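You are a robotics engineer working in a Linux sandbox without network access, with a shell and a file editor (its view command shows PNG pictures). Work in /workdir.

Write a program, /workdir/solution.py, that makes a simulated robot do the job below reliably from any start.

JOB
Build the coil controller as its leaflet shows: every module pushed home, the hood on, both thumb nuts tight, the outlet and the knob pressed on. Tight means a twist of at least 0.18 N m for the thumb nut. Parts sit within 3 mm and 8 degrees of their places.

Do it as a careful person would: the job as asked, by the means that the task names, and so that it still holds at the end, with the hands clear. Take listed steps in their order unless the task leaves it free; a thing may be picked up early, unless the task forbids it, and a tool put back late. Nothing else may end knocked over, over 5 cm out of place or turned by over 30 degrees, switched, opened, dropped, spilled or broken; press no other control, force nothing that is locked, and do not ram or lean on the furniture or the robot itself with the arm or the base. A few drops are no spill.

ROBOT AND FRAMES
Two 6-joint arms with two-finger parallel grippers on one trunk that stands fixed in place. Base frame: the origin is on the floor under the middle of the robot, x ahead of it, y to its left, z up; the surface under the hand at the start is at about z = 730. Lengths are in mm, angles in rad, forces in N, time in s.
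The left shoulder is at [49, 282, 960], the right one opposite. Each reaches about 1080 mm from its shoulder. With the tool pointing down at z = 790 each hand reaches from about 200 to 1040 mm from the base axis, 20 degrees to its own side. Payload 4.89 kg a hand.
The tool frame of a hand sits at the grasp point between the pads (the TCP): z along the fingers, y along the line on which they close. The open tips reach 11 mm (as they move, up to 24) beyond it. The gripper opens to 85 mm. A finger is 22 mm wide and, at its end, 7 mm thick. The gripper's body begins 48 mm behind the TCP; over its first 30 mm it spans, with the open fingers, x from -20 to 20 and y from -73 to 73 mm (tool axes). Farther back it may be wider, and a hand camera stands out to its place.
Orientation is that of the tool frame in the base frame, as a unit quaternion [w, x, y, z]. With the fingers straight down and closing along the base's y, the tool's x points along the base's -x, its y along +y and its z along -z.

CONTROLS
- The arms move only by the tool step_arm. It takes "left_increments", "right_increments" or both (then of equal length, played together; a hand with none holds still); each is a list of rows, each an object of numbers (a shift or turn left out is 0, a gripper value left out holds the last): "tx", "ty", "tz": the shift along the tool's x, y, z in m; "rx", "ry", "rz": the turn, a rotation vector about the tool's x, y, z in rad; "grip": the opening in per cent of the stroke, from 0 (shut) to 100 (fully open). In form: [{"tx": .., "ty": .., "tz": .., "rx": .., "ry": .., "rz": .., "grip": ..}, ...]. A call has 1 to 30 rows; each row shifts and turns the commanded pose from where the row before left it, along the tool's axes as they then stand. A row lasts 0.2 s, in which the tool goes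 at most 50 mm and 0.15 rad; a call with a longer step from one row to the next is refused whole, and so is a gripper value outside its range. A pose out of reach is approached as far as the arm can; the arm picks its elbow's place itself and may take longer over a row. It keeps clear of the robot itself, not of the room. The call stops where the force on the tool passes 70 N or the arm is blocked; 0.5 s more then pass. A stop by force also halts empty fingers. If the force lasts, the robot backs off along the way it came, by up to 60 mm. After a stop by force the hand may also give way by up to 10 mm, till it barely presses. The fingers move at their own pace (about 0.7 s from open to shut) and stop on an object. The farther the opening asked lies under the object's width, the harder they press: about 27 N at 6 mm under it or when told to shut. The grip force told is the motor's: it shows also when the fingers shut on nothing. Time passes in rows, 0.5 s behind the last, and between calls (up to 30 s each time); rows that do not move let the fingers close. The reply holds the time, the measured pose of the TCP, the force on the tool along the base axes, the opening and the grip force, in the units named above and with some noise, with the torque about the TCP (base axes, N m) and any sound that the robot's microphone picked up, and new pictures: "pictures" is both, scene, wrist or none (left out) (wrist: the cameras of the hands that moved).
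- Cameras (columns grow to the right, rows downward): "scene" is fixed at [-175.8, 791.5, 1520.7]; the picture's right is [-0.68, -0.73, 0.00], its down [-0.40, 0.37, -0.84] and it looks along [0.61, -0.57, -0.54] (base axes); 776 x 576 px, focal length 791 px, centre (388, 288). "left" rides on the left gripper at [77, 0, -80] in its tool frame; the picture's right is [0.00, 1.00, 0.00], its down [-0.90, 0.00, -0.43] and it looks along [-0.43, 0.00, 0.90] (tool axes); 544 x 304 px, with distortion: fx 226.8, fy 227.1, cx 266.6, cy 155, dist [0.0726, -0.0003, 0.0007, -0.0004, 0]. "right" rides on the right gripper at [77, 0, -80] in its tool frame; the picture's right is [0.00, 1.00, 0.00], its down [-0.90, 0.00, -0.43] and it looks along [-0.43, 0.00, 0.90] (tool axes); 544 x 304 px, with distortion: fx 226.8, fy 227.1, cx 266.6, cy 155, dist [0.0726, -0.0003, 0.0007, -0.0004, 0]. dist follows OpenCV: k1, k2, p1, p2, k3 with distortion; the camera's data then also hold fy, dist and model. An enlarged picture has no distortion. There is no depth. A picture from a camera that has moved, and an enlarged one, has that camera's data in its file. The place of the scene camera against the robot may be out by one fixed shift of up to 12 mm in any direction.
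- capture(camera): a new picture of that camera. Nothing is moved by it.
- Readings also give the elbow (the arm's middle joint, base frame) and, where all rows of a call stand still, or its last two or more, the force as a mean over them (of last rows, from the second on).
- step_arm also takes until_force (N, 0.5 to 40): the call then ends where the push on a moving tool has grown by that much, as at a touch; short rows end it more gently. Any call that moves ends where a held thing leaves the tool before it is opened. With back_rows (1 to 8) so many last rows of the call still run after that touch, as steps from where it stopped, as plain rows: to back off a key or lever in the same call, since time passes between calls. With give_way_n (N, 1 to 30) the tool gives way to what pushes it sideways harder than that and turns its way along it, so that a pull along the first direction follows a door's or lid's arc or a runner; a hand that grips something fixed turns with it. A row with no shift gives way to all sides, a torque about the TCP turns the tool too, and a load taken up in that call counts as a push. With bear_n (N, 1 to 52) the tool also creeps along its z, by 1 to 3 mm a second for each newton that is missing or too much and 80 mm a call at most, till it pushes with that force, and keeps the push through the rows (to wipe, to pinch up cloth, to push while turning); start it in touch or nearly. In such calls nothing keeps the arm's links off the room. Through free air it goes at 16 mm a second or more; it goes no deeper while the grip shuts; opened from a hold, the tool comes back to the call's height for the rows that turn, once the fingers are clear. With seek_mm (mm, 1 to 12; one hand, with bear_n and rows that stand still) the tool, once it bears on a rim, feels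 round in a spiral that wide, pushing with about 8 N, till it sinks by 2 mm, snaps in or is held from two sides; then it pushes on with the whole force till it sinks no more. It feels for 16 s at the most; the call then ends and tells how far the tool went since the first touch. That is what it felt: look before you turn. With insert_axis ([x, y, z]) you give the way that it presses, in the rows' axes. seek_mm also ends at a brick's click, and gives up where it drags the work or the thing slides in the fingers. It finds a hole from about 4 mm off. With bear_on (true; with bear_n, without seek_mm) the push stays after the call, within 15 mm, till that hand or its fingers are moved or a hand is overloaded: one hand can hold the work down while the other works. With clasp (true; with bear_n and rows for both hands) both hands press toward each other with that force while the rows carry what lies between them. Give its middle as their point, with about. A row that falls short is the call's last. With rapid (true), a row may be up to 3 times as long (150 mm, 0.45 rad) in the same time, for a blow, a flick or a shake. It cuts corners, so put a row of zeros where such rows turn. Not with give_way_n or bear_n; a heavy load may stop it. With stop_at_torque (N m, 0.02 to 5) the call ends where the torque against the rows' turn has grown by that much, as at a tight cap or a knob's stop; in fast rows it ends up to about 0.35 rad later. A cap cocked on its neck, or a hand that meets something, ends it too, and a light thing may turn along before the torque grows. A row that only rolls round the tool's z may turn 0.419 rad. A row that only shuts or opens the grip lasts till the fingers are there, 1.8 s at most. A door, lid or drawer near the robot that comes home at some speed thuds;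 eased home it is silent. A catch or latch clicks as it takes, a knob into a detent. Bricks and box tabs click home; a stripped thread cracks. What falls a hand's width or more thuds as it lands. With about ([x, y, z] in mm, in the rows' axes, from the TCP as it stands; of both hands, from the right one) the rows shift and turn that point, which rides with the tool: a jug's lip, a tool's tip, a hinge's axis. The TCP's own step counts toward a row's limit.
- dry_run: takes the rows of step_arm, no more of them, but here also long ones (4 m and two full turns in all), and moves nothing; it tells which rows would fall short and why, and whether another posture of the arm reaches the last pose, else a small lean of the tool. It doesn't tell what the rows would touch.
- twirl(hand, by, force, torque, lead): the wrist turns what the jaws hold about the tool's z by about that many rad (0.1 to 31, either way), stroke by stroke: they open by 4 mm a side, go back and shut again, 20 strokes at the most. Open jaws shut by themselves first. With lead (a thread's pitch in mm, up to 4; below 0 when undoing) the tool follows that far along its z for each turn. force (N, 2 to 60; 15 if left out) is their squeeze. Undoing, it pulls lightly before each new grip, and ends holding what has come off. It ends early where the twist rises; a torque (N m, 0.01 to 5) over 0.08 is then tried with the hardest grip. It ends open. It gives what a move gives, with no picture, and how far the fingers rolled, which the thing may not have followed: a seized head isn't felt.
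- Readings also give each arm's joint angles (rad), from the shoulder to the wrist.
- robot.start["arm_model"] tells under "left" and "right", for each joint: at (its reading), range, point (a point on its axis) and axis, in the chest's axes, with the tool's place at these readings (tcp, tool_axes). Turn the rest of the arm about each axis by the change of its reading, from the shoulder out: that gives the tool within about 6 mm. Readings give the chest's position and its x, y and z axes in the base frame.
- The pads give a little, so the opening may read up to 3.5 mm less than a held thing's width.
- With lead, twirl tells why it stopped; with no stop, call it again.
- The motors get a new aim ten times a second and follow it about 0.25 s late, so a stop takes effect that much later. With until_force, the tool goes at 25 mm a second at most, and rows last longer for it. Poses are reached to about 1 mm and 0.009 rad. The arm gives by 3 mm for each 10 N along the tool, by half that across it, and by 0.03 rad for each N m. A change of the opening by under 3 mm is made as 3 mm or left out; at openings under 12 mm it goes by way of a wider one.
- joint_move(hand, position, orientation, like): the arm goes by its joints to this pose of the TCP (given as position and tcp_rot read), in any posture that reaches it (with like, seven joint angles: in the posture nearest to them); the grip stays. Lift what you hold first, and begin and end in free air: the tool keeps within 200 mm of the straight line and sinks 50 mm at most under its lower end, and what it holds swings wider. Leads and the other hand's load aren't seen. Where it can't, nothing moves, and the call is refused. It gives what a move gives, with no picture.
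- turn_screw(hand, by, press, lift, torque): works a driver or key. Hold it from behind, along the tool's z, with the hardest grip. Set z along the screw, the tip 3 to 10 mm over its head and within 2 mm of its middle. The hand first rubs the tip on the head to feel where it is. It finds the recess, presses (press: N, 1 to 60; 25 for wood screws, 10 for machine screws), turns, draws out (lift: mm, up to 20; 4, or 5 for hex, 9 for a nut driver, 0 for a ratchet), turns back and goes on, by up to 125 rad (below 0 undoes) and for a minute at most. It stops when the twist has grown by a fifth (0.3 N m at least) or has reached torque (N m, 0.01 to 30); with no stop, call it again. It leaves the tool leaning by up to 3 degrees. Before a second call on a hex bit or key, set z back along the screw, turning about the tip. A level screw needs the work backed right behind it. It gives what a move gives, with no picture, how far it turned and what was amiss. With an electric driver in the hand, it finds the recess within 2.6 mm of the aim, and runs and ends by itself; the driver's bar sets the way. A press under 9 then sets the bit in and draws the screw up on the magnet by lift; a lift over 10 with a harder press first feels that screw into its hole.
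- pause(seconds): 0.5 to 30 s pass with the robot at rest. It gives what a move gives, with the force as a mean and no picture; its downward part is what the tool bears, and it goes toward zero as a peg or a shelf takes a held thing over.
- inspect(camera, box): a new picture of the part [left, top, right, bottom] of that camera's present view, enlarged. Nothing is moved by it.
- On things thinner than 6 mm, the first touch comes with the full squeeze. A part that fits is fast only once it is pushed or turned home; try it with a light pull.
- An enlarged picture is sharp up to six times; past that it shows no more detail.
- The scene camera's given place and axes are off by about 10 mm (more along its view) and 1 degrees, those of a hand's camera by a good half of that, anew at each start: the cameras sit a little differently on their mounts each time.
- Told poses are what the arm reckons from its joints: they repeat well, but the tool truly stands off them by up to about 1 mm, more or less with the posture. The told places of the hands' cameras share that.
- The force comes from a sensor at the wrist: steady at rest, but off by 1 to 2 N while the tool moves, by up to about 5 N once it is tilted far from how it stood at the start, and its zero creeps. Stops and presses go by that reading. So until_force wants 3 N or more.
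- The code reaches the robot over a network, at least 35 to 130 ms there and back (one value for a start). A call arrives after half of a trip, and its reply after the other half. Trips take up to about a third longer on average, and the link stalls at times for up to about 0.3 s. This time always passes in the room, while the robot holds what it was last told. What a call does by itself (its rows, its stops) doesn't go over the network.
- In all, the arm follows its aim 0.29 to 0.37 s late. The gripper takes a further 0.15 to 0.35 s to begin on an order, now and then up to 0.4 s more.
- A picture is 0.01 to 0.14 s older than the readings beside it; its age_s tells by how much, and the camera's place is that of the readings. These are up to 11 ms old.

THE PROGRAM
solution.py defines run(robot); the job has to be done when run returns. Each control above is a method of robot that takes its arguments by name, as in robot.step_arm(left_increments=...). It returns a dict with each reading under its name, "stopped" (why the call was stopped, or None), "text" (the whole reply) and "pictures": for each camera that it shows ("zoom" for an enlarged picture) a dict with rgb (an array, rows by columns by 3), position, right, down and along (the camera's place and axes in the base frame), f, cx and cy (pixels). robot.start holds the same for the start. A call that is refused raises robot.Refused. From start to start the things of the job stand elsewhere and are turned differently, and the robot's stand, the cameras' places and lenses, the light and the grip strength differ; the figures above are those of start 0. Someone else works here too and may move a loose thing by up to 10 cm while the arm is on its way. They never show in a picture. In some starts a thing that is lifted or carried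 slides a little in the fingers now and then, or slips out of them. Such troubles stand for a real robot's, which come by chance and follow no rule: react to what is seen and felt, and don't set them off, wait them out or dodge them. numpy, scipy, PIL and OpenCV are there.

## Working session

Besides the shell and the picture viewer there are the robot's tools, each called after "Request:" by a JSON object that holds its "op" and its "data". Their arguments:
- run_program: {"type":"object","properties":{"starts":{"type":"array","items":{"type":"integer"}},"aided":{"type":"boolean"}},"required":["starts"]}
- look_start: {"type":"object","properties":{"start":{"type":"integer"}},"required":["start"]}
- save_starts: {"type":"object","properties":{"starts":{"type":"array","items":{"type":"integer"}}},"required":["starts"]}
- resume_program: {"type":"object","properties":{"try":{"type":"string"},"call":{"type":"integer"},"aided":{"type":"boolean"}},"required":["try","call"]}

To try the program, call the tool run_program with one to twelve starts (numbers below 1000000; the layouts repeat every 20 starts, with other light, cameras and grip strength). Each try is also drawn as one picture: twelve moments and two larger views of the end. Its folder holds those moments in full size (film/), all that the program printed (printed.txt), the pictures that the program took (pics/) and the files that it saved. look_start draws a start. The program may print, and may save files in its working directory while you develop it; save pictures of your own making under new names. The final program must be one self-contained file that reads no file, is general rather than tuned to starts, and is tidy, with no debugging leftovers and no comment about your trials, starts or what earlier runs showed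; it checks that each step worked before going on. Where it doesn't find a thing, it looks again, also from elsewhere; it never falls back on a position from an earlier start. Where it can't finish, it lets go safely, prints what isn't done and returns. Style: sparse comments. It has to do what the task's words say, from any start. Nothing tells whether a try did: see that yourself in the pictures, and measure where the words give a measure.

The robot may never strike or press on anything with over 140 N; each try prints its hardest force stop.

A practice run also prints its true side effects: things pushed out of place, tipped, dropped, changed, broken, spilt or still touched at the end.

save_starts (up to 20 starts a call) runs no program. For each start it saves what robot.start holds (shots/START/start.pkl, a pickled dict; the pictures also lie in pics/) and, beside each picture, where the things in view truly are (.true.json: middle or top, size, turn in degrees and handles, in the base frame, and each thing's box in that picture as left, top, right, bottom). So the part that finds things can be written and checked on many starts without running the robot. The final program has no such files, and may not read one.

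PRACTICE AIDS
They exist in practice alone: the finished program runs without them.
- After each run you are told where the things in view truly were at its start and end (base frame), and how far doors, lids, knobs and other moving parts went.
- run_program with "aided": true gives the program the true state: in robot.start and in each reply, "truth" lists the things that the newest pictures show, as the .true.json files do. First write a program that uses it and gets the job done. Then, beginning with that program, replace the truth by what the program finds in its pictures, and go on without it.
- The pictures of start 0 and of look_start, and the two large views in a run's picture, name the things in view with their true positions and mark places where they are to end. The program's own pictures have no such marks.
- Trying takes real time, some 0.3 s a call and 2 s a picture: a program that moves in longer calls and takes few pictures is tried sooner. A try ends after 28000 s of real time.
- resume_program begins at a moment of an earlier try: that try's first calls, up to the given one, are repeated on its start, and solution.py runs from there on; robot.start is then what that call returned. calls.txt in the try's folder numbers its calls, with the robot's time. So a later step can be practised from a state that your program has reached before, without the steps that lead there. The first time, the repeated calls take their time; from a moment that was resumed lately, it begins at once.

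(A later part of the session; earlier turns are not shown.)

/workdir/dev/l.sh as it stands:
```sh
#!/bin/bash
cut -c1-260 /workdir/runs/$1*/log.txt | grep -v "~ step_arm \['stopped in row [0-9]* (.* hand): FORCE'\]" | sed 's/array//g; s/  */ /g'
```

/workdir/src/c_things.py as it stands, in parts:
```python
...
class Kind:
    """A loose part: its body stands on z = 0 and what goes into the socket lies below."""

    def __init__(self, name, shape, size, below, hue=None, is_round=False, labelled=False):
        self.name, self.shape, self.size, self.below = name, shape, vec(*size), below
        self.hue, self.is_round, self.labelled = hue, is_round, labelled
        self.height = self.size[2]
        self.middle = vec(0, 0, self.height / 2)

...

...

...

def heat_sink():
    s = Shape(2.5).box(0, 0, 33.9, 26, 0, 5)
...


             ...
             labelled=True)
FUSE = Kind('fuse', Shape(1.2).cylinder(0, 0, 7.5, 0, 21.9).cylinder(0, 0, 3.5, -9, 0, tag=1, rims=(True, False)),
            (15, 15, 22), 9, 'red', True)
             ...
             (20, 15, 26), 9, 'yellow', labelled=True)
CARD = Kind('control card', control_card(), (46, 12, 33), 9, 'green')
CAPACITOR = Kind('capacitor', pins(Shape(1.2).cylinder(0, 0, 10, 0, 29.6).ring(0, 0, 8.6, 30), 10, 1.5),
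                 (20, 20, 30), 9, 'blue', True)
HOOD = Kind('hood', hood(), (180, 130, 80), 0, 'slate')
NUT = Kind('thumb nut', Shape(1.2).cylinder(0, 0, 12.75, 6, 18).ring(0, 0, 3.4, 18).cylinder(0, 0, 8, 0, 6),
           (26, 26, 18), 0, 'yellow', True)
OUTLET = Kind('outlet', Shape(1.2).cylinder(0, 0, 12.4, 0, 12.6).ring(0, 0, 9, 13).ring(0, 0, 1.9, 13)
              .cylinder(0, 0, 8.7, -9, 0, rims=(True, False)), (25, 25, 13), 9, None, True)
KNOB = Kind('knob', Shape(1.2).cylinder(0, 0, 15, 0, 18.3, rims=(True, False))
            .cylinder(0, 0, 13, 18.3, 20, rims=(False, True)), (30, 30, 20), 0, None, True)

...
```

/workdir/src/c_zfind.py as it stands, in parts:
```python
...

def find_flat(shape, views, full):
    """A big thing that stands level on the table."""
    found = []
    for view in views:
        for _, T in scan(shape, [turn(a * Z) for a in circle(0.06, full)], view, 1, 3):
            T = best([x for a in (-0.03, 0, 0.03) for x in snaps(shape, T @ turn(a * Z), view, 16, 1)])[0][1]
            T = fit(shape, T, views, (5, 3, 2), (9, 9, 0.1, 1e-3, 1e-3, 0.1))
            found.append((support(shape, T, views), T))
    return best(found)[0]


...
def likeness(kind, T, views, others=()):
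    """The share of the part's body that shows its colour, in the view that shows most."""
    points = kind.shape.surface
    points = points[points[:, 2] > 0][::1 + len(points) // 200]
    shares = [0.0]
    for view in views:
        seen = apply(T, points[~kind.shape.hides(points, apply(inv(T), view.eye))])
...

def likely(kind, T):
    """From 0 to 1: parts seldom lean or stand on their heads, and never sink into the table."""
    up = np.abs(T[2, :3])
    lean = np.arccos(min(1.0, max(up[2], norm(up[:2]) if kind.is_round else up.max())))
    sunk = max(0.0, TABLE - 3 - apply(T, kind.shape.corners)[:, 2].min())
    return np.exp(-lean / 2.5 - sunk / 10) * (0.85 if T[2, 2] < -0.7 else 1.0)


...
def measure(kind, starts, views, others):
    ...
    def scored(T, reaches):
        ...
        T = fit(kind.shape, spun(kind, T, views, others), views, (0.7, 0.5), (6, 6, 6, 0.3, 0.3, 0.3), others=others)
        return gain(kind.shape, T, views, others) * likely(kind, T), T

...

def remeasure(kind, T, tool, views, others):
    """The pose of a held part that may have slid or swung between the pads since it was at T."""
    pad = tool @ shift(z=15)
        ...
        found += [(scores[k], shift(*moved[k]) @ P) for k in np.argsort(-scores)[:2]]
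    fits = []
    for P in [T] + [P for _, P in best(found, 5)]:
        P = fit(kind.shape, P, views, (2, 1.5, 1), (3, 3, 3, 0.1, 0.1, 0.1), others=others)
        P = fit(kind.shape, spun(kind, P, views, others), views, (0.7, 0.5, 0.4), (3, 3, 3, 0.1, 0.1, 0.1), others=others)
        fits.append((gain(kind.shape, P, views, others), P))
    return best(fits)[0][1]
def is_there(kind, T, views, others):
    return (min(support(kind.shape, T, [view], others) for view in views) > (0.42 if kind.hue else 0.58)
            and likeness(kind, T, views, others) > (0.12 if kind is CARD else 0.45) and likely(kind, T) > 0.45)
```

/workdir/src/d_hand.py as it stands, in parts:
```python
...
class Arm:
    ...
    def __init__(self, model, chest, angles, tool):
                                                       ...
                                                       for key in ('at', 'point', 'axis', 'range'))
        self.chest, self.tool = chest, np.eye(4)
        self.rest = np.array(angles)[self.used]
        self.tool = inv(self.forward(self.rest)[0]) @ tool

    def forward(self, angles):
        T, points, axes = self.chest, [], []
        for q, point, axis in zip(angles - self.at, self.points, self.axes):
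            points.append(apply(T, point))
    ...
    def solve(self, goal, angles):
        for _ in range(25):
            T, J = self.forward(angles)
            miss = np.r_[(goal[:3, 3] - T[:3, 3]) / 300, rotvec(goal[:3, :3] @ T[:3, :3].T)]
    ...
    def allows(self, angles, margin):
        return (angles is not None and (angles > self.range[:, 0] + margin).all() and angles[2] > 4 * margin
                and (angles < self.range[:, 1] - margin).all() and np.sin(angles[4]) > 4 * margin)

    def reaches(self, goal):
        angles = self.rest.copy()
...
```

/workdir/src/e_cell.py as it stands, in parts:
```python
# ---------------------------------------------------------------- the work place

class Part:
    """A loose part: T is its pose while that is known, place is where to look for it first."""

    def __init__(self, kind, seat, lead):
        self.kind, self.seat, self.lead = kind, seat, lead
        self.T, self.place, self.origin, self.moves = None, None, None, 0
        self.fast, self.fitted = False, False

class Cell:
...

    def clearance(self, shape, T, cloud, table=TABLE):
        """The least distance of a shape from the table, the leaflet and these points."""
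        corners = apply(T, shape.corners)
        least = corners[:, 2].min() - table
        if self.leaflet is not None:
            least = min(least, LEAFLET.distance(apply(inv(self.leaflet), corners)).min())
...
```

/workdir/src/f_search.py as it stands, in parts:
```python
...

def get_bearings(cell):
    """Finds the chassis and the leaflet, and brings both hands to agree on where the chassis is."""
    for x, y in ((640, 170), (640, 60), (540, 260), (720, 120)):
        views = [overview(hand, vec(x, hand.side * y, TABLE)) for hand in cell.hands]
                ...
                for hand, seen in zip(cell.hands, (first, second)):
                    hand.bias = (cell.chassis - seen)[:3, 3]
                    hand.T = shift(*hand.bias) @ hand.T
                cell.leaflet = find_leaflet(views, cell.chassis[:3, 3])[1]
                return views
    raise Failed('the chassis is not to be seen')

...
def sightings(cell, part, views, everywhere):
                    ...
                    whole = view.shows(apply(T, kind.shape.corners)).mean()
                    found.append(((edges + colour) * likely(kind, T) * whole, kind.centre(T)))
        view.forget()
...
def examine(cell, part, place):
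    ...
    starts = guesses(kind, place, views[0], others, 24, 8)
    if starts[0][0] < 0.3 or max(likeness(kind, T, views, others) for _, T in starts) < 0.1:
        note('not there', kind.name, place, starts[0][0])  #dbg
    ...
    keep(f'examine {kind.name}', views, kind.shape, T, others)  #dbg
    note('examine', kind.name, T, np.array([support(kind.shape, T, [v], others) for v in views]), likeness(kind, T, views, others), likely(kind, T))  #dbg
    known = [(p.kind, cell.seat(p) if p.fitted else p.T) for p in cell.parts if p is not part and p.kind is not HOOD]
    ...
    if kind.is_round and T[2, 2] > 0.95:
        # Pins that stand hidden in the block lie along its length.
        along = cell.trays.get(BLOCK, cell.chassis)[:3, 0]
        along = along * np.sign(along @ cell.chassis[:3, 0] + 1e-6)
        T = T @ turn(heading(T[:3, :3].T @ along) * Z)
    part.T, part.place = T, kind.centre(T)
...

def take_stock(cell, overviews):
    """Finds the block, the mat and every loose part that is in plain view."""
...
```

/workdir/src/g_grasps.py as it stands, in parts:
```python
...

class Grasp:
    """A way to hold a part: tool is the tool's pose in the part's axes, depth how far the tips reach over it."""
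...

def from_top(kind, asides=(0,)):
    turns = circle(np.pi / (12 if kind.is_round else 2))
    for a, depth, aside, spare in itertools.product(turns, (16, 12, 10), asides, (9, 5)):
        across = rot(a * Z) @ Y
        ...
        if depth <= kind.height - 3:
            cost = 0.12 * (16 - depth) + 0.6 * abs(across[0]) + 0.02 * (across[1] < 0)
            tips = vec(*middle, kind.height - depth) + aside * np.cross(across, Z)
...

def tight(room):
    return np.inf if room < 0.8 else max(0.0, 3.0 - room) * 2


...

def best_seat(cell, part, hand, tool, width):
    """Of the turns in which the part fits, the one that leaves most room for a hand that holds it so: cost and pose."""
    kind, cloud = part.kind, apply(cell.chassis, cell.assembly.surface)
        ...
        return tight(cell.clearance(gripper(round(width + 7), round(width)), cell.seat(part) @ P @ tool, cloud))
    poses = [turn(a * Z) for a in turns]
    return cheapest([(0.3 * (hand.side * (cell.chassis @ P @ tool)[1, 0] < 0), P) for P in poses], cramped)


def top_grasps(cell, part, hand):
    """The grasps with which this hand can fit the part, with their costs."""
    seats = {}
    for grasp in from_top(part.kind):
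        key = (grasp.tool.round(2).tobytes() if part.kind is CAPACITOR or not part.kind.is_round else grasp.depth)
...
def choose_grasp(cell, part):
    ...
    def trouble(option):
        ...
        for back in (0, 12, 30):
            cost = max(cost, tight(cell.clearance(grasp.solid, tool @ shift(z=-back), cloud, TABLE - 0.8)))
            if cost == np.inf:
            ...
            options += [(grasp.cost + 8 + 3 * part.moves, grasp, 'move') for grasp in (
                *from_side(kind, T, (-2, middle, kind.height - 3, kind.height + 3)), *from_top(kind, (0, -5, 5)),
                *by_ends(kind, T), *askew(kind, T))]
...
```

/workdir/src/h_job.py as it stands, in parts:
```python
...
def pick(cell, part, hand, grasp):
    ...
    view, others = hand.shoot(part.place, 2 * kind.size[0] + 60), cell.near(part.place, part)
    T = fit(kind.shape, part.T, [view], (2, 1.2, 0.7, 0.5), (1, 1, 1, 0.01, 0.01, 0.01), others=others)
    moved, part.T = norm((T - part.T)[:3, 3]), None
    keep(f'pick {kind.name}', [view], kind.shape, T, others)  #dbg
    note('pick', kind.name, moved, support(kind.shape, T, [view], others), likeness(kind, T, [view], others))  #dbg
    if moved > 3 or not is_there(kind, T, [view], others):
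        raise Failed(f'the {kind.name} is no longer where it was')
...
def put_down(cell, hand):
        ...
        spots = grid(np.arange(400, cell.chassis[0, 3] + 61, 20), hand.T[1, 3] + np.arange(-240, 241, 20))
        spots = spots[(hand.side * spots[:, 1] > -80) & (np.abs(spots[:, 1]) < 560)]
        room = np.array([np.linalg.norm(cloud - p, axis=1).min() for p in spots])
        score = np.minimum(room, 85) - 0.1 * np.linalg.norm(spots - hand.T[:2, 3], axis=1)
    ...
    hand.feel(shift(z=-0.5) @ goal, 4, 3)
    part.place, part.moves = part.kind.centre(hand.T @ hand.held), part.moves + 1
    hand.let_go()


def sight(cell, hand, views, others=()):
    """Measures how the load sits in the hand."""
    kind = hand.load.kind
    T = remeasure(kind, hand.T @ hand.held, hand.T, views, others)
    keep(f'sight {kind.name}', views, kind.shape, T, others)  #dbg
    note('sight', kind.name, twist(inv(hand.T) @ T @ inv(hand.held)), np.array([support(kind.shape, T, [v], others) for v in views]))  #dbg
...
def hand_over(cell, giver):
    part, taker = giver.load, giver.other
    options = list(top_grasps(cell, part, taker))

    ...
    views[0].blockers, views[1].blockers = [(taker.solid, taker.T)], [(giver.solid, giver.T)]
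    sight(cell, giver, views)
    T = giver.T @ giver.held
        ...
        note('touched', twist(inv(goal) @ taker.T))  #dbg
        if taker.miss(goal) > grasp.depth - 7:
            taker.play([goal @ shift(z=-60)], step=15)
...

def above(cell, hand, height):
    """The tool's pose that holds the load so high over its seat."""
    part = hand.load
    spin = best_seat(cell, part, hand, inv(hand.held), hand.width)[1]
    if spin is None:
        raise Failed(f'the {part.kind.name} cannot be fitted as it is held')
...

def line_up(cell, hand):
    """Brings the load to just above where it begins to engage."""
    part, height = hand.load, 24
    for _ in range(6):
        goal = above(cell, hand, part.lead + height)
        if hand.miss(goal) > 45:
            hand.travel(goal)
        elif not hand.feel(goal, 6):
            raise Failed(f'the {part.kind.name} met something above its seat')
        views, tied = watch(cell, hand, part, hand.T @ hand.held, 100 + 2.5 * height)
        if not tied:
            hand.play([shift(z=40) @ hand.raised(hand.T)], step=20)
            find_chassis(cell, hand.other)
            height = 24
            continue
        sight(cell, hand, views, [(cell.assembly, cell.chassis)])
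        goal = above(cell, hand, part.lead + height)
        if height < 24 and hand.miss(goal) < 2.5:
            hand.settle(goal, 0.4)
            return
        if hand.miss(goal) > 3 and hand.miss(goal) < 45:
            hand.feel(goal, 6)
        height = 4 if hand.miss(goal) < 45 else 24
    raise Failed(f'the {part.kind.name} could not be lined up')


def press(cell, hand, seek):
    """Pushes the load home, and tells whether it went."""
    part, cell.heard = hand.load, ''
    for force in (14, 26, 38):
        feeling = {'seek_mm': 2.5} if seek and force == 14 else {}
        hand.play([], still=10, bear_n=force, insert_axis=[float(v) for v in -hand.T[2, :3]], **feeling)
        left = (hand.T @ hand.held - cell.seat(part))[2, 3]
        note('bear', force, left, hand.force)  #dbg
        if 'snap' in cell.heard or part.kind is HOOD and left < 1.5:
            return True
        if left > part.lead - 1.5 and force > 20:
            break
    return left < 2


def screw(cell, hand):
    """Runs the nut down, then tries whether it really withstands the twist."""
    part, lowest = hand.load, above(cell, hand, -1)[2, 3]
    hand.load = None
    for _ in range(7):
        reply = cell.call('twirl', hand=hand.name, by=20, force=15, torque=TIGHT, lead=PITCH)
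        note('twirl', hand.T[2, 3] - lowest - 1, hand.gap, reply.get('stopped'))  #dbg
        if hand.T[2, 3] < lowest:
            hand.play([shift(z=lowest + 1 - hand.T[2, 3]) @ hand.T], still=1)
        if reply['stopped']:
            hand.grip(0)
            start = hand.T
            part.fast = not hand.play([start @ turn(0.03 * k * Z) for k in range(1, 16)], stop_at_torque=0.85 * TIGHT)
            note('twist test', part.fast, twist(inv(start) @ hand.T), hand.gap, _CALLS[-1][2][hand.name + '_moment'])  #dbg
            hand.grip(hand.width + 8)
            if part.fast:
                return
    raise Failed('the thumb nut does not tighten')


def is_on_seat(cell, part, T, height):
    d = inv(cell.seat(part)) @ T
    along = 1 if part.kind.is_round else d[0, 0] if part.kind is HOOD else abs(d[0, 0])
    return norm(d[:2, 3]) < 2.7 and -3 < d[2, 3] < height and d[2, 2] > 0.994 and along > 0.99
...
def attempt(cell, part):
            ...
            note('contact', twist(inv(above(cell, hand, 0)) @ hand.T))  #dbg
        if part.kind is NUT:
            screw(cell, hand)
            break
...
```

```bash
cd /workdir && sed -i 's#runs/$1\*/log.txt#runs/$1/log.txt#' dev/l.sh && python3 - <<'EOF'
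import re
def sub(f,a,b,n=1):
    s=open(f).read(); assert s.count(a)>=1,(f,a); assert n!=1 or s.count(a)==1,(f,a,s.count(a)); open(f,'w').write(s.replace(a,b))
f='src/c_things.py'
sub(f,'''    """A loose part: its body stands on z = 0 and what goes into the socket lies below."""

    def __init__(self, name, shape, size, below, hue=None, is_round=False, labelled=False):
        self.name, self.shape, self.size, self.below = name, shape, vec(*size), below
        self.hue, self.is_round, self.labelled = hue, is_round, labelled
''','''    """A loose part: its body stands on z = 0, what goes into the socket lies below, and a share of it has its hue."""

    def __init__(self, name, shape, size, below, hue=None, is_round=False, labelled=False, share=0.45):
        self.name, self.shape, self.size, self.below = name, shape, vec(*size), below
        self.hue, self.is_round, self.labelled, self.share = hue, is_round, labelled, share
        self.body = shape.surface[shape.surface[:, 2] >= 0]
''')
sub(f,'''def heat_sink():''','''def can(r, z, top_r, top):
    """A cylinder with a rounded upper edge."""
    return Shape(1.2).cylinder(0, 0, r, 0, z, rims=(True, False)).cylinder(0, 0, top_r, z, top, rims=(False, True))


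def heat_sink():''')
sub(f,'''Shape(1.2).cylinder(0, 0, 7.5, 0, 21.9).cylinder(0, 0, 3.5, -9, 0, tag=1, rims=(True, False)),''','''can(7.35, 20.4, 6.95, 21.6).cylinder(0, 0, 3.4, -8.5, 0, tag=1, rims=(True, False)),''')
sub(f,"""9, 'green')""","""9, 'green', share=0.12)""")
sub(f,'''pins(Shape(1.2).cylinder(0, 0, 10, 0, 29.6).ring(0, 0, 8.6, 30), 10, 1.5),
                 (20, 20, 30), 9, 'blue', True)''','''pins(can(9.9, 28.5, 9.6, 29.6).ring(0, 0, 8.4, 30), 10, 1.5),
                 (20, 20, 30), 9, 'blue', True, share=0.28)''')
sub(f,'''Shape(1.2).cylinder(0, 0, 12.75, 6, 18).ring(0, 0, 3.4, 18).cylinder(0, 0, 8, 0, 6),
           (26, 26, 18)''','''Shape(1.2).cylinder(0, 0, 12.65, 8.1, 17.9).cylinder(0, 0, 7.7, 0, 8.1)
           .ring(0, 0, 3.4, 18).ring(0, 0, 3.4, 0), (26, 26, 18)''')
sub(f,'cylinder(0, 0, 12.4, 0, 12.6)','cylinder(0, 0, 12.3, 0, 12.6)')
sub(f,'cylinder(0, 0, 8.7, -9, 0,','cylinder(0, 0, 8.2, -9, 0,')
sub(f,'''Shape(1.2).cylinder(0, 0, 15, 0, 18.3, rims=(True, False))
            .cylinder(0, 0, 13, 18.3, 20, rims=(False, True)), (30''','''can(14.9, 18.3, 12.9, 19.5), (30''')

f='src/c_zfind.py'
sub(f,'''def find_flat(shape, views, full):
    """A big thing that stands level on the table."""
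    found = []
    for view in views:
        for _, T in scan(shape, [turn(a * Z) for a in circle(0.06, full)], view, 1, 3):
            T = best([x for a in (-0.03, 0, 0.03) for x in snaps(shape, T @ turn(a * Z), view, 16, 1)])[0][1]
            T = fit(shape, T, views, (5, 3, 2), (9, 9, 0.1, 1e-3, 1e-3, 0.1))
            found.append((support(shape, T, views), T))
    return best(found)[0]
''','''def flat_guesses(shape, view):
    """Poses of a big thing that lies level on the table, with their scores."""
    for _, T in scan(shape, [turn(a * Z) for a in circle(0.06, np.pi)], view, 1, 5):
        T = best([x for a in (-0.03, 0, 0.03) for x in snaps(shape, T @ turn(a * Z), view, 16, 1)])[0][1]
        T = fit(shape, T, [view], (5, 3, 2), (9, 9, 0.1, 1e-3, 1e-3, 0.1))
        yield support(shape, T, [view]), T
''')
sub(f,'''    points = kind.shape.surface
    points = points[points[:, 2] > 0][::1 + len(points) // 200]
    shares = [0.0]
''','''    points, shares = kind.body[::1 + len(kind.body) // 200], [0.0]
''')
sub(f,'''def likely(kind, T):
    """From 0 to 1: parts seldom lean or stand on their heads, and never sink into the table."""
    up = np.abs(T[2, :3])
    lean = np.arccos(min(1.0, max(up[2], norm(up[:2]) if kind.is_round else up.max())))
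    sunk = max(0.0, TABLE - 3 - apply(T, kind.shape.corners)[:, 2].min())
    return np.exp(-lean / 2.5 - sunk / 10) * (0.85 if T[2, 2] < -0.7 else 1.0)
''','''def likely(kind, T, others):
    """From 0 to 1: parts seldom lean or stand on their heads, and never sink into the table or other things."""
    up = np.abs(T[2, :3])
    lean = np.arccos(min(1.0, max(up[2], norm(up[:2]) if kind.is_round else up.max())))
    depths = [TABLE - apply(T, kind.shape.corners)[:, 2].min()]
    if kind is not HOOD:
        depths += [-shape.distance(apply(inv(P) @ T, kind.body)).min() for shape, P in others if shape is not MAT]
    return np.exp(-lean / 2.5 - max(0.0, max(depths) - 3) / 3) * (0.85 if T[2, 2] < -0.7 else 1.0)
''')
sub(f,'* likely(kind, T), T','* likely(kind, T, others), T')
sub(f,'''def remeasure(kind, T, tool, views, others):
    """The pose of a held part that may have slid or swung between the pads since it was at T."""''','''def remeasure(kind, T, tool, views, others, spin):
    """The pose of a held part that may have slid or swung between the pads since it was at T; with spin, or turned."""''')
sub(f,'''    fits = []
    for P in [T] + [P for _, P in best(found, 5)]:
        P = fit(kind.shape, P, views, (2, 1.5, 1), (3, 3, 3, 0.1, 0.1, 0.1), others=others)
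        P = fit(kind.shape, spun(kind, P, views, others), views, (0.7, 0.5, 0.4), (3, 3, 3, 0.1, 0.1, 0.1), others=others)
''','''    fits, loose = [], (3, 3, 3, 0.1, 0.1, 0.1 if spin else 0.01)
    for P in [T] + [P for _, P in best(found, 5)]:
        P = fit(kind.shape, P, views, (2, 1.5, 1), loose, others=others)
        P = fit(kind.shape, spun(kind, P, views, others) if spin else P, views, (0.7, 0.5, 0.4), loose, others=others)
''')
sub(f,'''likeness(kind, T, views, others) > (0.12 if kind is CARD else 0.45) and likely(kind, T) > 0.45)''','''likeness(kind, T, views, others) > kind.share and likely(kind, T, others) > 0.45)''')

f='src/d_hand.py'
sub(f,'''        self.chest, self.tool = chest, np.eye(4)
''','''        self.chest, self.tool, self.room = chest, np.eye(4), None
''')
sub(f,'''    def forward(self, angles):
''','''    def forward(self, angles):
        """The tool's pose, its Jacobian and the places of the joints."""
''')
sub(f,'axes].T\n','axes].T, np.array(points)\n')
sub(f,'T, J = self.forward(angles)','T, J, _ = self.forward(angles)')
sub(f,'''        return (angles is not None and (angles > self.range[:, 0] + margin).all() and angles[2] > 4 * margin
                and (angles < self.range[:, 1] - margin).all() and np.sin(angles[4]) > 4 * margin)
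''','''        return (angles is not None and (angles > self.range[:, 0] + margin).all() and angles[2] > 4 * margin
                and (angles < self.range[:, 1] - margin).all() and np.sin(angles[4]) > 4 * margin
                and (self.room is None or self.room(self.forward(angles)[2][2:]) > 66 + 200 * margin))
''')
f='src/e_cell.py'
sub(f,'''# ---------------------------------------------------------------- the work place
''','''# ---------------------------------------------------------------- the work place

# The bench stands in a corner: how far from the chassis the arms may go, behind it, to its right and to its left.
BEHIND, RIGHT, LEFT = 380, 720, 820

''')
sub(f,'''        self.T, self.place, self.origin, self.moves = None, None, None, 0
''','''        self.T, self.place, self.origin, self.pins, self.moves = None, None, None, None, 0
''')
sub(f,'''    def clearance(self, shape, T, cloud, table=TABLE):
        """The least distance of a shape from the table, the leaflet and these points."""
        corners = apply(T, shape.corners)
        least = corners[:, 2].min() - table
''','''    def room(self, points):
        """How far inside the bounds of the work place these points are."""
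        x, y = (points - self.chassis[:3, 3])[:, :2].T
        return min(BEHIND - x.max(), y.min() + RIGHT, LEFT - y.max())

    def clearance(self, shape, T, cloud, table=TABLE):
        """The least distance of a shape from the table, the walls, the leaflet and these points."""
        corners = apply(T, shape.corners)
        least = corners[:, 2].min() - table
        if self.chassis is not None:
            least = min(least, self.room(corners))
''')

f='src/f_search.py'
sub(f,'''                    hand.bias = (cell.chassis - seen)[:3, 3]
''','''                    hand.bias, hand.arm.room = (cell.chassis - seen)[:3, 3], cell.room
''')
sub(f,'''                cell.leaflet = find_leaflet(views, cell.chassis[:3, 3])[1]
                return views
''','''                cell.leaflet = find_leaflet(views, cell.chassis[:3, 3])[1]
                return
''')
sub(f,'* likely(kind, T) * whole','* likely(kind, T, others) * whole')
sub(f,'''    if starts[0][0] < 0.3 or max(likeness(kind, T, views, others) for _, T in starts) < 0.1:''','''    if starts[0][0] < (0.3 if max(likeness(kind, T, views, others) for _, T in starts) > 0.1 else 0.6):''')
sub(f,'likeness(kind, T, views, others), likely(kind, T))  #dbg','likeness(kind, T, views, others), likely(kind, T, others))  #dbg')
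sub(f,'''        # Pins that stand hidden in the block lie along its length.
        along = cell.trays.get(BLOCK, cell.chassis)[:3, 0]
        along = along * np.sign(along @ cell.chassis[:3, 0] + 1e-6)
''','''        # Hidden pins lie as they were set down, or else along the block's length.
        along = cell.trays.get(BLOCK, cell.chassis)[:3, 0] if part.pins is None else part.pins
        along = along * np.sign(along @ cell.chassis[:3, 0] + 1e-6)
''')
a=open(f).read(); i=a.index('def take_stock')
a=a[:i]+'''def find_tray(cell, shape, views):
    """Finds the block or the mat in views from high above, then measures it from nearer by."""
    known = [(cell.assembly, cell.chassis)] + [item for item in cell.trays.items() if item[0] is not shape]
    found = []
    for view in views:
        view.cover(known + [(LEAFLET, cell.leaflet)])
        found += [(score, T) for score, T in flat_guesses(shape, view)
                  if score > 0.4 and all(norm((T - P)[:2, 3]) > 150 for _, P in known)]
    for _, T in best(found, 2):
        view = cell.hand_for(T[:3, 3]).look(T[:3, 3], 520, 400)
        others = [item for item in cell.solids() if item[0] is not shape]
        T = fit(shape, T, [view], (4, 2.5, 1.5, 1), (9, 9, 0.1, 1e-3, 1e-3, 0.1), others=others)
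        note('tray', _, support(shape, T, [view], others, slack=1), T)  #dbg
        if support(shape, T, [view], others, slack=1) > 0.45:
            cell.trays[shape] = T
            return


def take_stock(cell):
    """Finds the block, the mat and every loose part that is in plain view."""
    middle = cell.chassis[:3, 3]
    overviews = [overview(hand, middle + hand.side * 250 * Y) for hand in cell.hands]
    for shape in (BLOCK, MAT):
        find_tray(cell, shape, overviews)
    tiles = {hand: [tile(cell, middle + (x, hand.side * y, 0))
                    for x, y in ((-90, 110), (-90, 240), (-90, 370), (120, 370), (120, 240), (120, 110))]
             for hand in cell.hands}
    for kind in (HOOD, RELAY, FUSE, CARD, CAPACITOR, PROBE, NUT, POWER, HEAT_SINK, KNOB, OUTLET):
        for part in cell.parts:
            if part.kind is kind:
                tray = cell.trays.get(BLOCK if part.seat[2] == SOCKET_TOP else MAT)
                part.place = middle if tray is None else tray[:3, 3]
                hands = cell.hands if tray is None else [cell.hand_for(part.place)]
                search(cell, part, overviews if kind is HOOD else [view for h in hands for view in tiles[h]], False)


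def find(cell, part):
    """Looks where the part was last, then farther and farther afield."""
    for shape, T in list(cell.trays.items()):
        if shape.distance(apply(inv(T), [part.place]))[0] < 70:
            find_tray(cell, shape, [overview(cell.hand_for(T[:3, 3]), T[:3, 3])])
    if examine(cell, part, part.place):
        return
    places = np.r_[[part.place], part.place + grid(np.arange(-480, 481, 240), np.arange(-845, 846, 130), [0])]
    places = places[(np.abs(places[:, 0] - 630) < 330) & (np.abs(places[:, 1] - cell.chassis[1, 3]) < 620)]
    for place in sorted(places, key=lambda p: norm((p - part.place) * (0.7, 1, 0))):
        try:
            view = overview(cell.hand_for(place), place) if part.kind is HOOD else tile(cell, place)
        except Failed:
            continue
        if search(cell, part, [view], True):
            return
    raise Lost(f'the {part.kind.name} is not to be seen')
'''
open(f,'w').write(a)

f='src/g_grasps.py'
sub(f,'def from_top(kind, asides=(0,)):','def from_top(kind, depths=DEPTHS, asides=(0,)):')
sub(f,'itertools.product(turns, (16, 12, 10), asides','itertools.product(turns, depths, asides')
sub(f,'cost = 0.12 * (16 - depth) +','cost = 0.12 * (16 - depth) + 0.6 * max(0, 10 - depth) +')
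sub(f,'''class Grasp:''','''DEPTHS = (16, 12, 10)


class Grasp:''')
sub(f,'from_top(kind, (0, -5, 5))','from_top(kind, asides=(0, -5, 5))')
sub(f,'''def tight(room):
    return np.inf if room < 0.8 else max(0.0, 3.0 - room) * 2
''','''def tight(room, least=0.8):
    """The cost of having so little room."""
    return np.inf if room < least else max(0.0, 3.0 - room) * 2 + (20 if room < 0.8 else 0)
''')
sub(f,'''def best_seat(cell, part, hand, tool, width):
    """Of the turns in which the part fits, the one that leaves most room for a hand that holds it so: cost and pose."""''','''def best_seat(cell, part, hand, tool, width, steady=False):
    """Of the turns in which the part fits, the one that leaves most room for a hand that holds it so: cost and pose."""''')
sub(f,'''    poses = [turn(a * Z) for a in turns]
    return cheapest([(0.3 * (hand.side * (cell.chassis @ P @ tool)[1, 0] < 0), P) for P in poses], cramped)
''','''
    def awkward(P):
        x = (cell.chassis @ P @ tool)[:3, 0]
        return 9 * (x @ hand.T[:3, 0] < 0) if steady else 0.3 * (hand.side * x[1] < 0)

    return cheapest([(awkward(turn(a * Z)), turn(a * Z)) for a in turns], cramped)
''')
sub(f,'def top_grasps(cell, part, hand):','def top_grasps(cell, part, hand, depths=DEPTHS):')
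sub(f,'for grasp in from_top(part.kind):','for grasp in from_top(part.kind, depths):')
sub(f,'cloud, TABLE - 0.8)))','cloud, TABLE - 0.8), -1.5))')

f='src/h_job.py'
sub(f,'''    T = fit(kind.shape, part.T, [view], (2, 1.2, 0.7, 0.5), (1, 1, 1, 0.01, 0.01, 0.01), others=others)
''','''    fits = [fit(kind.shape, T, [view], (1.5, 1, 0.7, 0.5), (1, 1, 1, 0.01, 0.01, 0.01), others=others)
            for T in (part.T, snap(kind.shape, part.T, view, 10, 2, others))]
    score, T = best((support(kind.shape, T, [view], others), T) for T in fits)[0]
''')
sub(f,'if moved > 3 or not is_there(kind, T, [view], others):','if moved > 3.5 or score < 0.45 or likeness(kind, T, [view], others) < kind.share / 2:')
sub(f,'''        spots = spots[(hand.side * spots[:, 1] > -80) & (np.abs(spots[:, 1]) < 560)]
''','''        spots = spots[(hand.side * spots[:, 1] > -80) & (np.abs(spots[:, 1] - cell.chassis[1, 3] - 40) < 400)]
''')
sub(f,'''    part.place, part.moves = part.kind.centre(hand.T @ hand.held), part.moves + 1
''','''    T = hand.T @ hand.held
    part.place, part.pins, part.moves = part.kind.centre(T), T[:3, 0], part.moves + 1
''')
sub(f,'def sight(cell, hand, views, others=()):','def sight(hand, views, others=(), spin=True):')
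sub(f,'hand.T, views, others)\n    keep','hand.T, views, others, spin)\n    keep')
sub(f,'sight(cell, giver, views)','sight(giver, views)')
sub(f,'list(top_grasps(cell, part, taker))','list(top_grasps(cell, part, taker, DEPTHS + (8, 6.5)))')
sub(f,'if taker.miss(goal) > grasp.depth - 7:','if taker.miss(goal) > max(2, grasp.depth - 7):')
sub(f,'''def above(cell, hand, height):
    """The tool's pose that holds the load so high over its seat."""
    part = hand.load
    spin = best_seat(cell, part, hand, inv(hand.held), hand.width)[1]
''','''def above(cell, hand, height, steady=True):
    """The tool's pose that holds the load so high over its seat; if steady, turned as the hand is by now."""
    part = hand.load
    spin = best_seat(cell, part, hand, inv(hand.held), hand.width, steady)[1]
''')
a=open(f).read(); i=a.index('def line_up'); j=a.index('def press')
a=a[:i]+'''def line_up(cell, hand):
    """Brings the load to just above where it begins to engage: a first look from higher up, then closer ones."""
    part, high = hand.load, True
    for look in range(7):
        goal = above(cell, hand, part.lead + (24 if high else 11), look > 0)
        if hand.miss(goal) > 45:
            hand.travel(goal)
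        elif not hand.feel(goal, 6):
            raise Failed(f'the {part.kind.name} met something above its seat')
        views, tied = watch(cell, hand, part, hand.T @ hand.held, 160 if high else 125)
        if not tied:
            hand.play([shift(z=40) @ hand.raised(hand.T)], step=20)
            find_chassis(cell, hand.other)
            high = True
            continue
        sight(hand, views, [(cell.assembly, cell.chassis)], high)
        off = hand.miss(above(cell, hand, part.lead + (24 if high else 11)))
        if not high and off < 2.5 + 0.3 * look:
            goal = above(cell, hand, part.lead + 4)
            if hand.feel(goal, 6):
                hand.settle(goal, 0.4)
                return
        high = off > 30
    raise Failed(f'the {part.kind.name} could not be lined up')


def bear(cell, hand, force, seek=False):
    """Pushes the load down, and tells how far above its seat it then is."""
    feeling = {'seek_mm': 2.5} if seek else {}
    hand.play([], still=10, bear_n=force, insert_axis=[float(v) for v in -hand.T[2, :3]], **feeling)
    left = (hand.T @ hand.held - cell.seat(hand.load))[2, 3]
    note('bear', force, left, hand.force)  #dbg
    return left


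'''+a[j:]
i=a.index('def press'); j=a.index('def is_on_seat')
a=a[:i]+'''def press(cell, hand, seek):
    """Pushes the load home, and tells whether it went."""
    part, cell.heard = hand.load, ''
    for force in (14, 26, 38):
        left = bear(cell, hand, force, seek and force == 14)
        if 'snap' in cell.heard or part.kind is HOOD and left < 1.5:
            return True
        if left > part.lead - 1.5 and force > 20:
            break
    return left < 2


def screw(cell, hand):
    """Feels the nut onto its stud and runs it down; tells whether it got on and withstands the twist."""
    part, lowest = hand.load, above(cell, hand, -1)[2, 3]
    if bear(cell, hand, 5) > part.lead - 2.5 and bear(cell, hand, 8, True) > part.lead - 2.5:
        return False
    hand.load = None
    for _ in range(6):
        stop = cell.call('twirl', hand=hand.name, by=20, force=15, torque=TIGHT, lead=PITCH)['stopped']
        note('twirl', hand.T[2, 3] - lowest - 1, hand.gap, stop)  #dbg
        if hand.T[2, 3] < lowest:
            hand.play([shift(z=lowest + 1 - hand.T[2, 3]) @ hand.T], still=1)
        if stop:
            hand.grip(0)
            if hand.gap < hand.width - 4:
                break
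            start, cell.heard = hand.T, ''
            hand.play([start @ turn(0.03 * k * Z) for k in range(1, 16)], stop_at_torque=0.85 * TIGHT)
            note('twist test', 'torque grew' in cell.heard, twist(inv(start) @ hand.T), hand.gap, _CALLS[-1][2][hand.name + '_moment'])  #dbg
            if 'torque grew' in cell.heard:
                return True
            hand.grip(hand.width + 8)
    hand.let_go(hand.width + 8)
    raise Failed('the thumb nut does not tighten')


'''+a[j:]
open(f,'w').write(a)
sub(f,'''        if part.kind is NUT:
            screw(cell, hand)
            break
        part.fast = press(cell, hand, go == 2)
''','''        part.fast = screw(cell, hand) if part.kind is NUT else press(cell, hand, go == 2)
''')
sub(f,'''        take_stock(cell, get_bearings(cell))
''','''        get_bearings(cell)
        take_stock(cell)
''')
EOF
grep -n "carrier\|prior=" src/*.py; python3 build.py && python3 -c "import solution" && python3 -m pyflakes solution.py 2>&1 | head; cat /tmp/g.py | head -40
```

```text
src/b_vision.py:213:def edge_rows(shape, T, view, reach, others=(), carrier=None):
src/b_vision.py:235:def fit(shape, T, views, reaches=(2.5, 1.5, 1.0, 0.6, 0.4), loose=(5, 5, 5, 0.2, 0.2, 0.2), prior=None, others=()):
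1848 lines
python3.13: No module named pyflakes
import sys; sys.path.insert(0,'/workdir/dev')
from lib import *
import lib
R=pickle.load(open('/tmp/m.pkl','rb')); BIG=pickle.load(open('/tmp/big.pkl','rb'))
lib.note=lambda *a:(print(a[1],a[4],twist(a[5])) if a[3]=='move' else 0)
for s in map(int,sys.argv[1:]):
    st=pickle.load(open(SETS[s],'rb'))[0]; cell=Cell(types.SimpleNamespace(start=st))
    C=pickle.load(open('/tmp/cal.pkl','rb'))[s]['left'][1].copy(); C[2,3]=730
    cell.chassis=C; cell.leaflet,B,M=BIG[s]; cell.trays={BLOCK:B,MAT:M}
    for r in R:
        if r[0]==s:
            p=[p for p in cell.parts if p.kind is KINDS[r[1]] and p.T is None][0]; p.T=r[9]
    out=[]; t0=time.time()
    for p in cell.parts:
        try:
            h,g,then=choose_grasp(cell,p); tool=p.T@g.tool
            room=cell.clearance(g.solid,tool,cell.cloud(p),0); low=apply(tool,g.solid.corners)[:,2].min()-730
            x=''
            if then!='fit': x=f' z{apply(g.tool,(0,0,tip(g.width)))[2]:.0f}'
            if then=='pass':
                c,q=partner(list(top_grasps(cell,p,h.other)),g.solid,g.tool); x=f' take{q.depth} c{c:.1f} z{apply(g.tool,(0,0,tip(g.width)))[2]:.0f}'
            if then=='move' or room<2 or g.opening-g.width<9 or angle(tool[:3,2],-Z)>.15: out.append(f"{p.kind.name[:5]}:{h.name[0]} {then} w{g.width:.0f}+{g.opening-g.width:.0f} d{g.depth:.0f} room{min(room,99):.1f} low{low:.1f} lean{angle(tool[:3,2],-Z):.2f}{x}")
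        except Failed as e: out.append(str(e))
        p.T=None; cell.assembly=cell.assembly.joined(p.kind.shape,p.seat)
    print(s,round(time.time()-t0,1),' | '.join(out))
```

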